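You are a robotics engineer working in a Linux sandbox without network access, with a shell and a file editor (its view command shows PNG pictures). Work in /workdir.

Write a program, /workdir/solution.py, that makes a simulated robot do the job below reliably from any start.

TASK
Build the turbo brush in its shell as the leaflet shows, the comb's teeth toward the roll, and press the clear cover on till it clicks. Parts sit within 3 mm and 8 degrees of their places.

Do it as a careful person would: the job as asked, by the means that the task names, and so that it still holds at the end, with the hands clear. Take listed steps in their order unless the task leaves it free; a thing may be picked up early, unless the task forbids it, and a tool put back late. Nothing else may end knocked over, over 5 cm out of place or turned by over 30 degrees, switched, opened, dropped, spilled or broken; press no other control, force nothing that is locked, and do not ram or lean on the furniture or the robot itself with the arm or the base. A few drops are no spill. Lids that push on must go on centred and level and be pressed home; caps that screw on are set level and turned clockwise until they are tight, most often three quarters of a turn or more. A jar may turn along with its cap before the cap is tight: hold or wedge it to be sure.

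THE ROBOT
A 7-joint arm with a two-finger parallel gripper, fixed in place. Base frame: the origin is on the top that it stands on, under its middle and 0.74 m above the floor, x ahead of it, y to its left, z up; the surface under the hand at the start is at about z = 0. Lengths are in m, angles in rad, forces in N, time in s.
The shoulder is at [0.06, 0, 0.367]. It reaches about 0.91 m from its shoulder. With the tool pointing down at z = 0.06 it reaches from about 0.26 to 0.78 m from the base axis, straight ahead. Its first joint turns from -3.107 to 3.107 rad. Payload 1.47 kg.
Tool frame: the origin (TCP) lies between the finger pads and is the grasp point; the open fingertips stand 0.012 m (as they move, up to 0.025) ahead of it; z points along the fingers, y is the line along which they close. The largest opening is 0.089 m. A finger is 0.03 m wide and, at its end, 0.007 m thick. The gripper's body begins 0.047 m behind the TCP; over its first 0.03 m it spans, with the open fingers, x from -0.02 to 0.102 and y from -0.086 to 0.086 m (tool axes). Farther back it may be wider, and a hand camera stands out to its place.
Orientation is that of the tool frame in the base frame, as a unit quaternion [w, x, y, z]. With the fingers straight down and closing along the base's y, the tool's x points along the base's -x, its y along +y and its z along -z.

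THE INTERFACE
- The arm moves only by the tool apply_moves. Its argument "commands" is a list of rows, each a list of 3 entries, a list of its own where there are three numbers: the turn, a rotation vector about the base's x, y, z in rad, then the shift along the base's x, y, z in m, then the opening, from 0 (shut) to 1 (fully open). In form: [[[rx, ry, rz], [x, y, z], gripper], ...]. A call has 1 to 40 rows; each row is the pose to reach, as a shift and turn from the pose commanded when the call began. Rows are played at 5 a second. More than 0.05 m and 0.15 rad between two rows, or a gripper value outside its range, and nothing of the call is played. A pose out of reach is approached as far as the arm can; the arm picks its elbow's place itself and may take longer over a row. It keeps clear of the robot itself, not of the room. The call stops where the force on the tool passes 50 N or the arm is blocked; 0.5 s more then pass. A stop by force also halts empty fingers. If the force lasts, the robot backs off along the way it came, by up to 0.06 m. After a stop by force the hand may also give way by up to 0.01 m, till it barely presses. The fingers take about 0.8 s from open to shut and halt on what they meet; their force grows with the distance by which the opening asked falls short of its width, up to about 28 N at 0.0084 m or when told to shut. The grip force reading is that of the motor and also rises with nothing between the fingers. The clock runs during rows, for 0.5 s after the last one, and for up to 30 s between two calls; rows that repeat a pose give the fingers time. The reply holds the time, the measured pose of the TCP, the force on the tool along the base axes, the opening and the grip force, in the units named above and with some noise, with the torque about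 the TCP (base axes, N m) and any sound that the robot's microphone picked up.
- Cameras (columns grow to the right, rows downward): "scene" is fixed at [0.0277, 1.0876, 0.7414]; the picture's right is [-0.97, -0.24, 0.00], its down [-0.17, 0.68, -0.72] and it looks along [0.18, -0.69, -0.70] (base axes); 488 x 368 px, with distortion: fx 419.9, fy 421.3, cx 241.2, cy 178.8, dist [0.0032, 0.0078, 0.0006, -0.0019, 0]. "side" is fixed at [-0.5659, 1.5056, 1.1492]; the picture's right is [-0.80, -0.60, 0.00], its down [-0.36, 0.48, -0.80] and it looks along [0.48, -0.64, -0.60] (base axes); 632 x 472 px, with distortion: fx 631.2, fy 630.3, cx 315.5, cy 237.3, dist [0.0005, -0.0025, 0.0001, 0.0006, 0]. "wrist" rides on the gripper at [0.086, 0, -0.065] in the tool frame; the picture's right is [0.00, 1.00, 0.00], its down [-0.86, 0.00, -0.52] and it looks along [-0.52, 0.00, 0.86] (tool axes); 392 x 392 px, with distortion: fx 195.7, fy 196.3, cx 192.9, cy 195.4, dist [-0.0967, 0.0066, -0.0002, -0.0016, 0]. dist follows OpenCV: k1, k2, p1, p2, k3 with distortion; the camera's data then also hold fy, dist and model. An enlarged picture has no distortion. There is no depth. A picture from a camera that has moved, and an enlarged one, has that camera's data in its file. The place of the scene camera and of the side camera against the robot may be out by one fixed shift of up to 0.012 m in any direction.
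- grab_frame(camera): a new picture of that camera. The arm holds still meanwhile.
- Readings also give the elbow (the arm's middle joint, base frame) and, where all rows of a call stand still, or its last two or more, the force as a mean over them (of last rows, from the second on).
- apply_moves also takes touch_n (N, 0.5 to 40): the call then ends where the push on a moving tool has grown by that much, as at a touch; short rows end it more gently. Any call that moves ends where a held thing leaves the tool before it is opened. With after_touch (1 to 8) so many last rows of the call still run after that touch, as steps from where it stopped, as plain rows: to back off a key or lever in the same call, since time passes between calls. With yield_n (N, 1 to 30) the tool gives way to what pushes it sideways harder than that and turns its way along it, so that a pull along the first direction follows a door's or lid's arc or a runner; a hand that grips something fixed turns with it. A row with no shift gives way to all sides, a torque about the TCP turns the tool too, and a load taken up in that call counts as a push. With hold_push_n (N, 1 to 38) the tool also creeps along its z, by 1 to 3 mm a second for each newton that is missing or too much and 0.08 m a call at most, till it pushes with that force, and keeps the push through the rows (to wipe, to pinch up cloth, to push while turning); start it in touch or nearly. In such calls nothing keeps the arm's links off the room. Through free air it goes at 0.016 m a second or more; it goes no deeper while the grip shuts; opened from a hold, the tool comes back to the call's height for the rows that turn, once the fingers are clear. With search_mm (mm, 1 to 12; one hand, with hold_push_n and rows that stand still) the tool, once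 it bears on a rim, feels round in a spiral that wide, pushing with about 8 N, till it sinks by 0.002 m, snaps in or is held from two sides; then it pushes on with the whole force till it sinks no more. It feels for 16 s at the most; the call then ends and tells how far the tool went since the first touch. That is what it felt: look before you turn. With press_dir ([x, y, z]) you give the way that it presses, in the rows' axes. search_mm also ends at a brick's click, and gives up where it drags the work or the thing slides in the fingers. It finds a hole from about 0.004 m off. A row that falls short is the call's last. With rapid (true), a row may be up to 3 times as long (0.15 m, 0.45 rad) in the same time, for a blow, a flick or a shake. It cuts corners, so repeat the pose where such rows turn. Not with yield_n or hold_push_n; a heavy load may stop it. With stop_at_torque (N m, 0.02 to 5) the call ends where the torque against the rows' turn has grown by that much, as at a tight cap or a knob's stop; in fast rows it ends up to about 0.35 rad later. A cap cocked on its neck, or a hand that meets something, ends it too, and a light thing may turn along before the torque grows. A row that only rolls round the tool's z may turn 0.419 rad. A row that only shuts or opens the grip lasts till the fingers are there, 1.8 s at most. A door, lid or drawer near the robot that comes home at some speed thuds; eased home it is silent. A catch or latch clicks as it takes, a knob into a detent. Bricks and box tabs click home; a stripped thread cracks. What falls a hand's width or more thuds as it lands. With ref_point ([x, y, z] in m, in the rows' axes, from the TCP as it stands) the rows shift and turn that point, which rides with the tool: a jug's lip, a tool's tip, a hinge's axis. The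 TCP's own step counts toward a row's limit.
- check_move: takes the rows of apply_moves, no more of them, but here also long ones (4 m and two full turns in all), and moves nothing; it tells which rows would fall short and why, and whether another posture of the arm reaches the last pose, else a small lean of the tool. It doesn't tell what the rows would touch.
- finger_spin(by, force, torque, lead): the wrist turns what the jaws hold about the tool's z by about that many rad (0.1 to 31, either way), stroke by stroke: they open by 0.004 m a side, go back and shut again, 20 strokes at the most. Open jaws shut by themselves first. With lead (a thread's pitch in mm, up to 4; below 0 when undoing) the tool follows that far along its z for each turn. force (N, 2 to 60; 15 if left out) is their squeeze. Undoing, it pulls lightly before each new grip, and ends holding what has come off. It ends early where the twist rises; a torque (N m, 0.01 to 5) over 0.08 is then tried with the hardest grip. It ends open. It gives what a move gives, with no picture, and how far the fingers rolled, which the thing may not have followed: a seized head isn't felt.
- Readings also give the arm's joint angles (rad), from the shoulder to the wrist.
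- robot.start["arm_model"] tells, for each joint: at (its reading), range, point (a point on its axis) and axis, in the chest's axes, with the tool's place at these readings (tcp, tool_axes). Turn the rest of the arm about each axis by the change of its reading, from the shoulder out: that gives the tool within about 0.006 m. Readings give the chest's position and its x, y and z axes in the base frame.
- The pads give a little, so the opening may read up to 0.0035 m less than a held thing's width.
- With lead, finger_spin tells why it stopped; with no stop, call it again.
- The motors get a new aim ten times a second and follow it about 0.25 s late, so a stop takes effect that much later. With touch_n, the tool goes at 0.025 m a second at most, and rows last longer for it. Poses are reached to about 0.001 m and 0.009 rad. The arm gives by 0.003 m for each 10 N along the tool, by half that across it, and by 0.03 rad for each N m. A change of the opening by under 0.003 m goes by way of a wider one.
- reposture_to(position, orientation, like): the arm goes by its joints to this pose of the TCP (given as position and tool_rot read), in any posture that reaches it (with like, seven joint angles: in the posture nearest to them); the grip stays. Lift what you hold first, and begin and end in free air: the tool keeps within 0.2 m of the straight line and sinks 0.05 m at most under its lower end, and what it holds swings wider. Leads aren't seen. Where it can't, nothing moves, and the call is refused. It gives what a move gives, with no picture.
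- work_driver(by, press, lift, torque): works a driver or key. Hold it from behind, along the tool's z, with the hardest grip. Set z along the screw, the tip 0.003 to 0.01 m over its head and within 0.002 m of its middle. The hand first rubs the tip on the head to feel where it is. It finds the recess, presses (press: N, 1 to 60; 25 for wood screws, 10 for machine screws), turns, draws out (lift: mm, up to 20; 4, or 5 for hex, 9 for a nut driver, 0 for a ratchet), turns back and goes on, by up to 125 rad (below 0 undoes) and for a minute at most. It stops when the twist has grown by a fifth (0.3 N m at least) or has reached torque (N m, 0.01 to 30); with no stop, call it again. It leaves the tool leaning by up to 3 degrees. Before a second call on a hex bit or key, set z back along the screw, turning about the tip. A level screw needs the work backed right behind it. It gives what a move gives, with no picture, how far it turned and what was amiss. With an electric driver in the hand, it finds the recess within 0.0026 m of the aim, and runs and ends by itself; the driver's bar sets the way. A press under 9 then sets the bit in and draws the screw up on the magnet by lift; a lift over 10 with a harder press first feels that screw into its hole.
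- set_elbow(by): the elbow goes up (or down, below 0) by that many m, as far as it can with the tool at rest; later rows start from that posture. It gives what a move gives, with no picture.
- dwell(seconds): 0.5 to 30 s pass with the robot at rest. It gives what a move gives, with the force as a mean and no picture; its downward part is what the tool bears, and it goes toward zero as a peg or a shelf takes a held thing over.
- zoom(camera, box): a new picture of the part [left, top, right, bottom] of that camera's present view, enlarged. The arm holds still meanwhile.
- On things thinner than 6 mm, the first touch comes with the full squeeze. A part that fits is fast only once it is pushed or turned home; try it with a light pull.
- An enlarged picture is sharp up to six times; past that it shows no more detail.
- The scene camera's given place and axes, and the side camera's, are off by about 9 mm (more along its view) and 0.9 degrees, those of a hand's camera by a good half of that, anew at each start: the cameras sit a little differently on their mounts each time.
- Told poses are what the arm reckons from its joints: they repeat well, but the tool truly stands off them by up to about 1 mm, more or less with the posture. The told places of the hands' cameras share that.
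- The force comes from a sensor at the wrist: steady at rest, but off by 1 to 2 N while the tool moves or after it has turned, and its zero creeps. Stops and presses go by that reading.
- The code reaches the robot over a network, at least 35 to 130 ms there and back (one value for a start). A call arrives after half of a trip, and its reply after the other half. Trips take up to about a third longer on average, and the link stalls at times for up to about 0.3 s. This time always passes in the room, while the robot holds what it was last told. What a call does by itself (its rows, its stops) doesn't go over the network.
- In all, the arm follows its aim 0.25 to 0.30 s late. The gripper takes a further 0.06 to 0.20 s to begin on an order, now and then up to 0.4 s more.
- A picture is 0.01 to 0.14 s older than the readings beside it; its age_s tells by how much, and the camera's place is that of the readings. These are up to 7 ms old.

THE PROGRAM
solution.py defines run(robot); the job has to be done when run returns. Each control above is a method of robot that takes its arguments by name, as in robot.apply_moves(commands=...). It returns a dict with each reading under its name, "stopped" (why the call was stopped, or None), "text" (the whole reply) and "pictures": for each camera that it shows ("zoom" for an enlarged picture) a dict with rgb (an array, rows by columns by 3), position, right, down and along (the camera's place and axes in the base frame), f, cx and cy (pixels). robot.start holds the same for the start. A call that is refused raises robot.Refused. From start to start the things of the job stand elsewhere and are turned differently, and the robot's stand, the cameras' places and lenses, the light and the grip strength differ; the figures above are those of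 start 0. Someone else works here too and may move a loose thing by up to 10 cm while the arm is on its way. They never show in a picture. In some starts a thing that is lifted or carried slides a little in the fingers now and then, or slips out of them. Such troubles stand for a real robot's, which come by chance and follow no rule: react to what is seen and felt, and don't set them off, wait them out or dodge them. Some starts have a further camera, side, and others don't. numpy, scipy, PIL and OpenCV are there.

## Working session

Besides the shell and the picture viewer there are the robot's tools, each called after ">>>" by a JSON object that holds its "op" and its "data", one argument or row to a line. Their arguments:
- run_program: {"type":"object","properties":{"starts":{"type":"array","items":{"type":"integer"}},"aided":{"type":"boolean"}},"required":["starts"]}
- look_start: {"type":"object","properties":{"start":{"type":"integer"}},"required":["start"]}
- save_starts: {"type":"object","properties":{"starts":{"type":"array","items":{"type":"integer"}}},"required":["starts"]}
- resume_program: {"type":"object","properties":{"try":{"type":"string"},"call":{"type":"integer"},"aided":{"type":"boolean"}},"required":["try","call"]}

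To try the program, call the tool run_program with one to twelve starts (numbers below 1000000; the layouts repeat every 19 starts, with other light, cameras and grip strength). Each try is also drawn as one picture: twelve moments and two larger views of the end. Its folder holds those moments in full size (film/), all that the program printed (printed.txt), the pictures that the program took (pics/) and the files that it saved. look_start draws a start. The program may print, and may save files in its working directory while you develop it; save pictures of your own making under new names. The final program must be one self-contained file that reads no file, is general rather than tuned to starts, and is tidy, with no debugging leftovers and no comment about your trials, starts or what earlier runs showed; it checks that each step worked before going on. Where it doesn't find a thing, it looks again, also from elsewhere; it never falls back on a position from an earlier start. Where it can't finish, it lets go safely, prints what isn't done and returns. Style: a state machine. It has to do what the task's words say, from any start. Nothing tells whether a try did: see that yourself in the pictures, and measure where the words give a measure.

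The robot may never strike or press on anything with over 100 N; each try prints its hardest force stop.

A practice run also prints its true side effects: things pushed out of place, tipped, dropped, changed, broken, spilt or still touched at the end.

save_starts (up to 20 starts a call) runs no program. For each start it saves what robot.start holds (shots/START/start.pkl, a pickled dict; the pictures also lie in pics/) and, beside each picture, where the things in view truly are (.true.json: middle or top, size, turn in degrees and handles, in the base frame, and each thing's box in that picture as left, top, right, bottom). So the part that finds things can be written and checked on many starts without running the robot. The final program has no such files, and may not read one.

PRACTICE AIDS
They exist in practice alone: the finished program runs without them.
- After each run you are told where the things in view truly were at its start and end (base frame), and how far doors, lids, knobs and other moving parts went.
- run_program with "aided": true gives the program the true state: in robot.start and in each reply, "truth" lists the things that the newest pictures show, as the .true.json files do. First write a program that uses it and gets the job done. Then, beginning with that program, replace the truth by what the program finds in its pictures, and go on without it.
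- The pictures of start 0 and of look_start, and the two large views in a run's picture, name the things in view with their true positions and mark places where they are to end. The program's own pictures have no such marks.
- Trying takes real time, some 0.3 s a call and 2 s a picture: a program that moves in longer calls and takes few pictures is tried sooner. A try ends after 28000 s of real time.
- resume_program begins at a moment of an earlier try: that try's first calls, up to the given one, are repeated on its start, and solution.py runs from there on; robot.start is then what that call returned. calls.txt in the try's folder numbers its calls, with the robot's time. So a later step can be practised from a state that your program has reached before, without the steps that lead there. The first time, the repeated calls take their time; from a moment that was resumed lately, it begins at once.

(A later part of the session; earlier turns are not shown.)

>>> {"op": "run_program", "data": {
  "starts": [1,4,7,9,12,15,17,218],
  "aided": true
}}

```text
start 1: the program ran to its end; ended at 1065 s after 778 calls; force stops 0; side effects: none; picture: runs/042_start1/film.png
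truly, at the start (base frame, m): red comb middle [0.358, -0.052, 0.024], turned -142.0 degrees; bearing block middle [0.297, -0.09, 0.022], turned -148.0 degrees; bearing block middle [0.505, 0.026, 0.004], turned 10.0 degrees; small brush roll middle [0.67, 0.322, 0.034], turned -133.0 degrees; green turbine middle [0.729, 0.269, 0.034], turned -133.0 degrees; orange gear middle [0.825, 0.239, 0.034], turned -133.0 degrees; hose neck middle [0.585, 0.423, 0.019], turned 46.0 degrees; clear turbo brush cover middle [0.465, -0.201, 0.029], turned 131.0 degrees; comb board middle [0.34, -0.028, 0.011], turned -142.0 degrees; turbo brush shell middle [0.532, 0.167, 0.026], turned -135.0 degrees; turbo brush leaflet middle [0.764, -0.064, 0.133], turned -135.0 degrees; white cone deck middle [0.298, -0.242, 0.01], turned -135.0 degrees; orange dust skirt middle [0.157, -0.185, 0.014], turned -135.0 degrees
truly, at the end (base frame, m): red comb middle [0.485, 0.215, 0.028], turned -135.0 degrees; bearing block middle [0.452, 0.152, 0.026], turned 45.0 degrees; bearing block middle [0.549, 0.248, 0.026], turned -135.0 degrees; small brush roll middle [0.5, 0.2, 0.028], turned -135.0 degrees; green turbine middle [0.553, 0.171, 0.036], turned -135.0 degrees; orange gear middle [0.562, 0.218, 0.036], turned -135.0 degrees; hose neck middle [0.585, 0.115, 0.035], turned -135.0 degrees; clear turbo brush cover middle [0.523, 0.177, 0.05], turned -135.0 degrees; turbo brush shell middle [0.533, 0.167, 0.026], turned -135.0 degrees; axle board middle [0.739, 0.258, 0.019], turned -133.0 degrees; comb board middle [0.34, -0.028, 0.011], turned -142.0 degrees; turbo brush leaflet middle [0.764, -0.064, 0.133], turned -135.0 degrees
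4 setbacks; 778 The brush is built and its cover is on.

start 4: the program ran to its end; ended at 938 s after 668 calls; force stops 0; side effects: none; picture: runs/042_start4/film.png
truly, at the start (base frame, m): red comb middle [0.303, -0.26, 0.024], turned -180.0 degrees; bearing block middle [0.169, -0.127, 0.013], turned 135.0 degrees; bearing block middle [0.287, -0.115, 0.013], turned 105.0 degrees; small brush roll middle [0.703, -0.115, 0.034], turned -177.0 degrees; green turbine middle [0.709, -0.195, 0.034], turned -177.0 degrees; orange gear middle [0.757, -0.282, 0.034], turned -177.0 degrees; hose neck middle [0.567, -0.435, 0.019], turned -108.0 degrees; clear turbo brush cover middle [0.234, -0.385, 0.029], turned 177.0 degrees; turbo brush shell middle [0.495, -0.258, 0.026], turned 180.0 degrees; comb board middle [0.303, -0.23, 0.011], turned -180.0 degrees; axle board middle [0.708, -0.209, 0.019], turned -177.0 degrees
truly, at the end (base frame, m): red comb middle [0.496, -0.191, 0.028], turned 180.0 degrees; bearing block middle [0.427, -0.212, 0.026], turned 0.0 degrees; bearing block middle [0.563, -0.212, 0.026], turned 180.0 degrees; small brush roll middle [0.495, -0.212, 0.028], turned 180.0 degrees; green turbine middle [0.511, -0.269, 0.036], turned 180.0 degrees; orange gear middle [0.551, -0.242, 0.036], turned 0.0 degrees; hose neck middle [0.495, -0.331, 0.035], turned 180.0 degrees; clear turbo brush cover middle [0.495, -0.244, 0.05], turned 180.0 degrees; turbo brush shell middle [0.495, -0.258, 0.026], turned 180.0 degrees; comb board middle [0.303, -0.23, 0.011], turned -180.0 degrees; axle board middle [0.708, -0.209, 0.019], turned -177.0 degrees; turbo brush leaflet middle [0.495, -0.586, 0.133], turned 180.0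 degrees
3 setbacks; 668 The brush is built and its cover is on.

start 7: the program ran to its end; ended at 906 s after 701 calls; force stops 0; side effects: none; picture: runs/042_start7/film.png
truly, at the start (base frame, m): red comb middle [0.232, -0.255, 0.024], turned -179.0 degrees; bearing block middle [0.493, -0.126, 0.013], turned -37.0 degrees; bearing block middle [0.369, -0.166, 0.013], turned 67.0 degrees; small brush roll middle [0.693, -0.19, 0.034], turned -179.0 degrees; green turbine middle [0.696, -0.27, 0.034], turned -179.0 degrees; orange gear middle [0.74, -0.36, 0.034], turned -179.0 degrees; hose neck middle [0.489, -0.395, 0.019], turned -35.0 degrees; clear turbo brush cover middle [0.258, -0.367, 0.029], turned 178.0 degrees; turbo brush shell middle [0.495, -0.258, 0.026], turned 180.0 degrees; axle board middle [0.694, -0.285, 0.019], turned -179.0 degrees; comb board middle [0.231, -0.225, 0.011], turned -179.0 degrees; turbo brush leaflet middle [0.544, -0.567, 0.133], turned 178.0 degrees
truly, at the end (base frame, m): red comb middle [0.495, -0.192, 0.028], turned -180.0 degrees; bearing block middle [0.427, -0.213, 0.026], turned 0.0 degrees; bearing block middle [0.564, -0.212, 0.026], turned 0.0 degrees; small brush roll middle [0.496, -0.213, 0.028], turned -180.0 degrees; green turbine middle [0.511, -0.27, 0.036], turned -180.0 degrees; orange gear middle [0.552, -0.242, 0.036], turned -179.0 degrees; hose neck middle [0.496, -0.331, 0.035], turned -180.0 degrees; clear turbo brush cover middle [0.495, -0.244, 0.05], turned -180.0 degrees; turbo brush shell middle [0.495, -0.258, 0.026], turned -180.0 degrees; axle board middle [0.694, -0.285, 0.019], turned -179.0 degrees; turbo brush leaflet middle [0.544, -0.567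, 0.133], turned 178.0 degrees; comb board middle [0.231, -0.225, 0.011], turned -179.0 degrees
3 setbacks; 701 The brush is built and its cover is on.

start 9: the program ran to its end; ended at 874 s after 681 calls; force stops 0; side effects: none; picture: runs/042_start9/film.png
truly, at the start (base frame, m): red comb middle [0.716, 0.236, 0.024], turned 5.0 degrees; bearing block middle [0.376, 0.292, 0.013], turned 2.0 degrees; bearing block middle [0.421, 0.377, 0.013], turned 24.0 degrees; small brush roll middle [0.255, 0.145, 0.034], turned -3.0 degrees; green turbine middle [0.258, 0.225, 0.034], turned -3.0 degrees; orange gear middle [0.219, 0.317, 0.034], turned -3.0 degrees; hose neck middle [0.244, 0.431, 0.019], turned 50.0 degrees; clear turbo brush cover middle [0.801, 0.384, 0.029], turned -92.0 degrees; turbo brush shell middle [0.505, 0.208, 0.026], turned 0.0 degrees; axle board middle [0.26, 0.239, 0.019], turned -3.0 degrees
truly, at the end (base frame, m): red comb middle [0.505, 0.141, 0.028], turned 0.0 degrees; bearing block middle [0.438, 0.162, 0.026], turned 0.0 degrees; bearing block middle [0.573, 0.162, 0.026], turned 180.0 degrees; small brush roll middle [0.505, 0.162, 0.028], turned 0.0 degrees; green turbine middle [0.489, 0.22, 0.036], turned 0.0 degrees; orange gear middle [0.449, 0.193, 0.036], turned -180.0 degrees; hose neck middle [0.506, 0.281, 0.035], turned 0.0 degrees; clear turbo brush cover middle [0.506, 0.194, 0.05], turned 0.0 degrees; turbo brush shell middle [0.506, 0.208, 0.026], turned 0.0 degrees; comb board middle [0.718, 0.206, 0.011], turned 5.0 degrees; axle board middle [0.26, 0.239, 0.019], turned -3.0 degrees; turbo brush leaflet middle [0.505, 0.537, 0.133], turned 0.0 degrees
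4 setbacks; 681 The brush is built and its cover is on.

start 12: the program ran to its end; ended at 1272 s after 816 calls; force stops 0; side effects: none; picture: runs/042_start12/film.png
truly, at the start (base frame, m): red comb middle [0.229, -0.46, 0.024], turned -93.0 degrees; bearing block middle [0.13, -0.137, 0.013], turned 6.0 degrees; bearing block middle [0.286, -0.417, 0.013], turned 95.0 degrees; small brush roll middle [0.212, 0.047, 0.034], turned -98.0 degrees; green turbine middle [0.292, 0.038, 0.034], turned -98.0 degrees; orange gear middle [0.386, 0.069, 0.034], turned -98.0 degrees; hose neck middle [0.472, 0.07, 0.023], turned -128.0 degrees; clear turbo brush cover middle [0.378, -0.426, 0.029], turned -91.0 degrees; turbo brush leaflet middle [0.568, -0.243, 0.133], turned -91.0 degrees; turbo brush shell middle [0.258, -0.205, 0.026], turned -90.0 degrees; comb board middle [0.199, -0.458, 0.011], turned -93.0 degrees; white cone deck middle [0.382, -0.66, 0.01], turned -90.0 degrees
truly, at the end (base frame, m): red comb middle [0.192, -0.205, 0.028], turned 90.0 degrees; bearing block middle [0.213, -0.273, 0.026], turned -90.0 degrees; bearing block middle [0.212, -0.137, 0.026], turned 90.0 degrees; small brush roll middle [0.212, -0.205, 0.028], turned -90.0 degrees; green turbine middle [0.269, -0.187, 0.036], turned -90.0 degrees; orange gear middle [0.242, -0.149, 0.036], turned -90.0 degrees; hose neck middle [0.331, -0.204, 0.035], turned -90.0 degrees; clear turbo brush cover middle [0.244, -0.205, 0.05], turned -90.0 degrees; turbo brush shell middle [0.258, -0.205, 0.026], turned -90.0 degrees; axle board middle [0.306, 0.034, 0.019], turned -98.0 degrees; comb board middle [0.199, -0.459, 0.011], turned -93.0 degrees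; turbo brush leaflet middle [0.568, -0.243, 0.133], turned -91.0 degrees
4 setbacks; 816 The brush is built and its cover is on.

start 15: the program crashed; ended at 1296 s after 896 calls; force stops 0; side effects: none; picture: runs/042_start15/film.png
truly, at the start (base frame, m): red comb middle [0.135, -0.431, 0.024], turned -106.0 degrees; bearing block middle [0.428, -0.238, 0.013], turned -140.0 degrees; bearing block middle [0.097, -0.298, 0.013], turned -29.0 degrees; small brush roll middle [0.2, 0.003, 0.034], turned -88.0 degrees; green turbine middle [0.28, 0.007, 0.034], turned -88.0 degrees; orange gear middle [0.369, 0.053, 0.034], turned -88.0 degrees; hose neck middle [0.429, 0.145, 0.019], turned -70.0 degrees; clear turbo brush cover middle [0.298, -0.459, 0.029], turned -111.0 degrees; turbo brush shell middle [0.258, -0.205, 0.026], turned -90.0 degrees; turbo brush leaflet middle [0.569, -0.144, 0.133], turned -92.0 degrees; axle board middle [0.295, 0.005, 0.019], turned -88.0 degrees; comb board middle [0.107, -0.423, 0.011], turned -106.0 degrees
truly, at the end (base frame, m): red comb middle [0.192, -0.205, 0.028], turned -90.0 degrees; bearing block middle [0.212, -0.273, 0.026], turned -90.0 degrees; bearing block middle [0.212, -0.138, 0.026], turned 90.0 degrees; small brush roll middle [0.212, -0.206, 0.028], turned -90.0 degrees; green turbine middle [0.269, -0.189, 0.036], turned -90.0 degrees; orange gear middle [0.242, -0.149, 0.036], turned 90.0 degrees; hose neck middle [0.331, -0.205, 0.035], turned -90.0 degrees; clear turbo brush cover middle [0.244, -0.205, 0.05], turned -90.0 degrees; turbo brush shell middle [0.258, -0.205, 0.026], turned -90.0 degrees; axle board middle [0.296, 0.006, 0.019], turned -88.0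 degrees; comb board middle [0.107, -0.423, 0.011], turned -106.0 degrees; turbo brush leaflet middle [0.569, -0.144, 0.133], turned -92.0 degrees
Traceback (most recent call last):
  File "solution.py", line 2020, in run
    try: j.run()
         ~~~~~^^
  File "solution.py", line 1513, in run
    state = getattr(self, state.name.lower())()
  File "solution.py", line 1932, in g
    if name in ('review', 'inspect'): extra = ' '.join(str(np.round(q.model.apart(q.body.pose, self.scene.seat(q)), 1)) + '-+'[q.seated] for q in self.scene.parts[:-1] if q.body)
                                              ~~~~~~~~^^^^^^^^^^^^^^^^^^^^^^^^^^^^^^^^^^^^^^^^^^^^^^^^^^^^^^^^^^^^^^^^^^^^^^^^^^^^^^^^^^^^^^^^^^^^^^^^^^^^^^^^^^^^^^^^^^^^^^^^^^^^
  File "solution.py", line 1932, in <genexpr>
    if name in ('review', 'inspect'): extra = ' '.join(str(np.round(q.model.apart(q.body.pose, self.scene.seat(q)), 1)) + '-+'[q.seated] for q in self.scene.parts[:-1] if q.body)
                                                                                                                          ~~~~^^^^^^^^^^
TypeError: string indices must be integers, not 'numpy.bool'

start 17: the program ran to its end; ended at 1995 s after 1214 calls; force stops 0; side effects: none; picture: runs/042_start17/film.png
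truly, at the start (base frame, m): red comb middle [0.155, -0.364, 0.024], turned -121.0 degrees; bearing block middle [0.313, -0.227, 0.013], turned -67.0 degrees; bearing block middle [0.251, -0.244, 0.013], turned -27.0 degrees; small brush roll middle [0.208, 0.106, 0.034], turned -89.0 degrees; green turbine middle [0.288, 0.109, 0.034], turned -89.0 degrees; orange gear middle [0.378, 0.153, 0.034], turned -89.0 degrees; hose neck middle [0.436, 0.259, 0.019], turned -3.0 degrees; clear turbo brush cover middle [0.324, -0.372, 0.029], turned -105.0 degrees; turbo brush leaflet middle [0.583, -0.167, 0.133], turned -89.0 degrees; turbo brush shell middle [0.258, -0.105, 0.026], turned -90.0 degrees; axle board middle [0.303, 0.107, 0.019], turned -89.0 degrees
truly, at the end (base frame, m): red comb middle [0.19, -0.105, 0.028], turned 90.0 degrees; bearing block middle [0.212, -0.173, 0.026], turned -90.0 degrees; bearing block middle [0.211, -0.037, 0.026], turned 90.0 degrees; small brush roll middle [0.211, -0.106, 0.028], turned -90.0 degrees; green turbine middle [0.269, -0.089, 0.036], turned -90.0 degrees; orange gear middle [0.242, -0.049, 0.036], turned -90.0 degrees; hose neck middle [0.331, -0.105, 0.035], turned -90.0 degrees; clear turbo brush cover middle [0.244, -0.105, 0.05], turned -89.0 degrees; turbo brush shell middle [0.258, -0.105, 0.026], turned -90.0 degrees; axle board middle [0.303, 0.107, 0.019], turned -89.0 degrees; comb board middle [0.129, -0.349, 0.011], turned -121.0 degrees; turbo brush leaflet middle [0.598, -0.168, 0.133], turned -88.0 degrees
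8 setbacks; 1214 The brush is built and its cover is on.

start 218: the program ran to its end; ended at 1013 s after 715 calls; force stops 0; side effects: none; picture: runs/042_start218/film.png
truly, at the start (base frame, m): red comb middle [0.716, 0.236, 0.024], turned 5.0 degrees; bearing block middle [0.376, 0.292, 0.013], turned 2.0 degrees; bearing block middle [0.421, 0.377, 0.013], turned 24.0 degrees; small brush roll middle [0.255, 0.145, 0.034], turned -3.0 degrees; green turbine middle [0.258, 0.225, 0.034], turned -3.0 degrees; orange gear middle [0.219, 0.317, 0.034], turned -3.0 degrees; hose neck middle [0.244, 0.431, 0.019], turned 50.0 degrees; clear turbo brush cover middle [0.801, 0.384, 0.029], turned -92.0 degrees; axle board middle [0.26, 0.239, 0.019], turned -3.0 degrees; turbo brush shell middle [0.505, 0.208, 0.026], turned 0.0 degrees; turbo brush leaflet middle [0.505, 0.535, 0.133], turned 0.0 degrees
truly, at the end (base frame, m): red comb middle [0.505, 0.141, 0.028], turned 0.0 degrees; bearing block middle [0.437, 0.162, 0.026], turned 0.0 degrees; bearing block middle [0.574, 0.162, 0.026], turned 0.0 degrees; small brush roll middle [0.505, 0.162, 0.028], turned 0.0 degrees; green turbine middle [0.489, 0.219, 0.036], turned 0.0 degrees; orange gear middle [0.449, 0.192, 0.036], turned -180.0 degrees; hose neck middle [0.505, 0.281, 0.035], turned 0.0 degrees; clear turbo brush cover middle [0.505, 0.194, 0.05], turned 0.0 degrees; turbo brush shell middle [0.505, 0.208, 0.026], turned 0.0 degrees; comb board middle [0.718, 0.206, 0.011], turned 4.0 degrees; axle board middle [0.26, 0.239, 0.019], turned -3.0 degrees; turbo brush leaflet middle [0.505, 0.536, 0.133], turned 0.0 degrees
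4 setbacks; 715 The brush is built and its cover is on.
```

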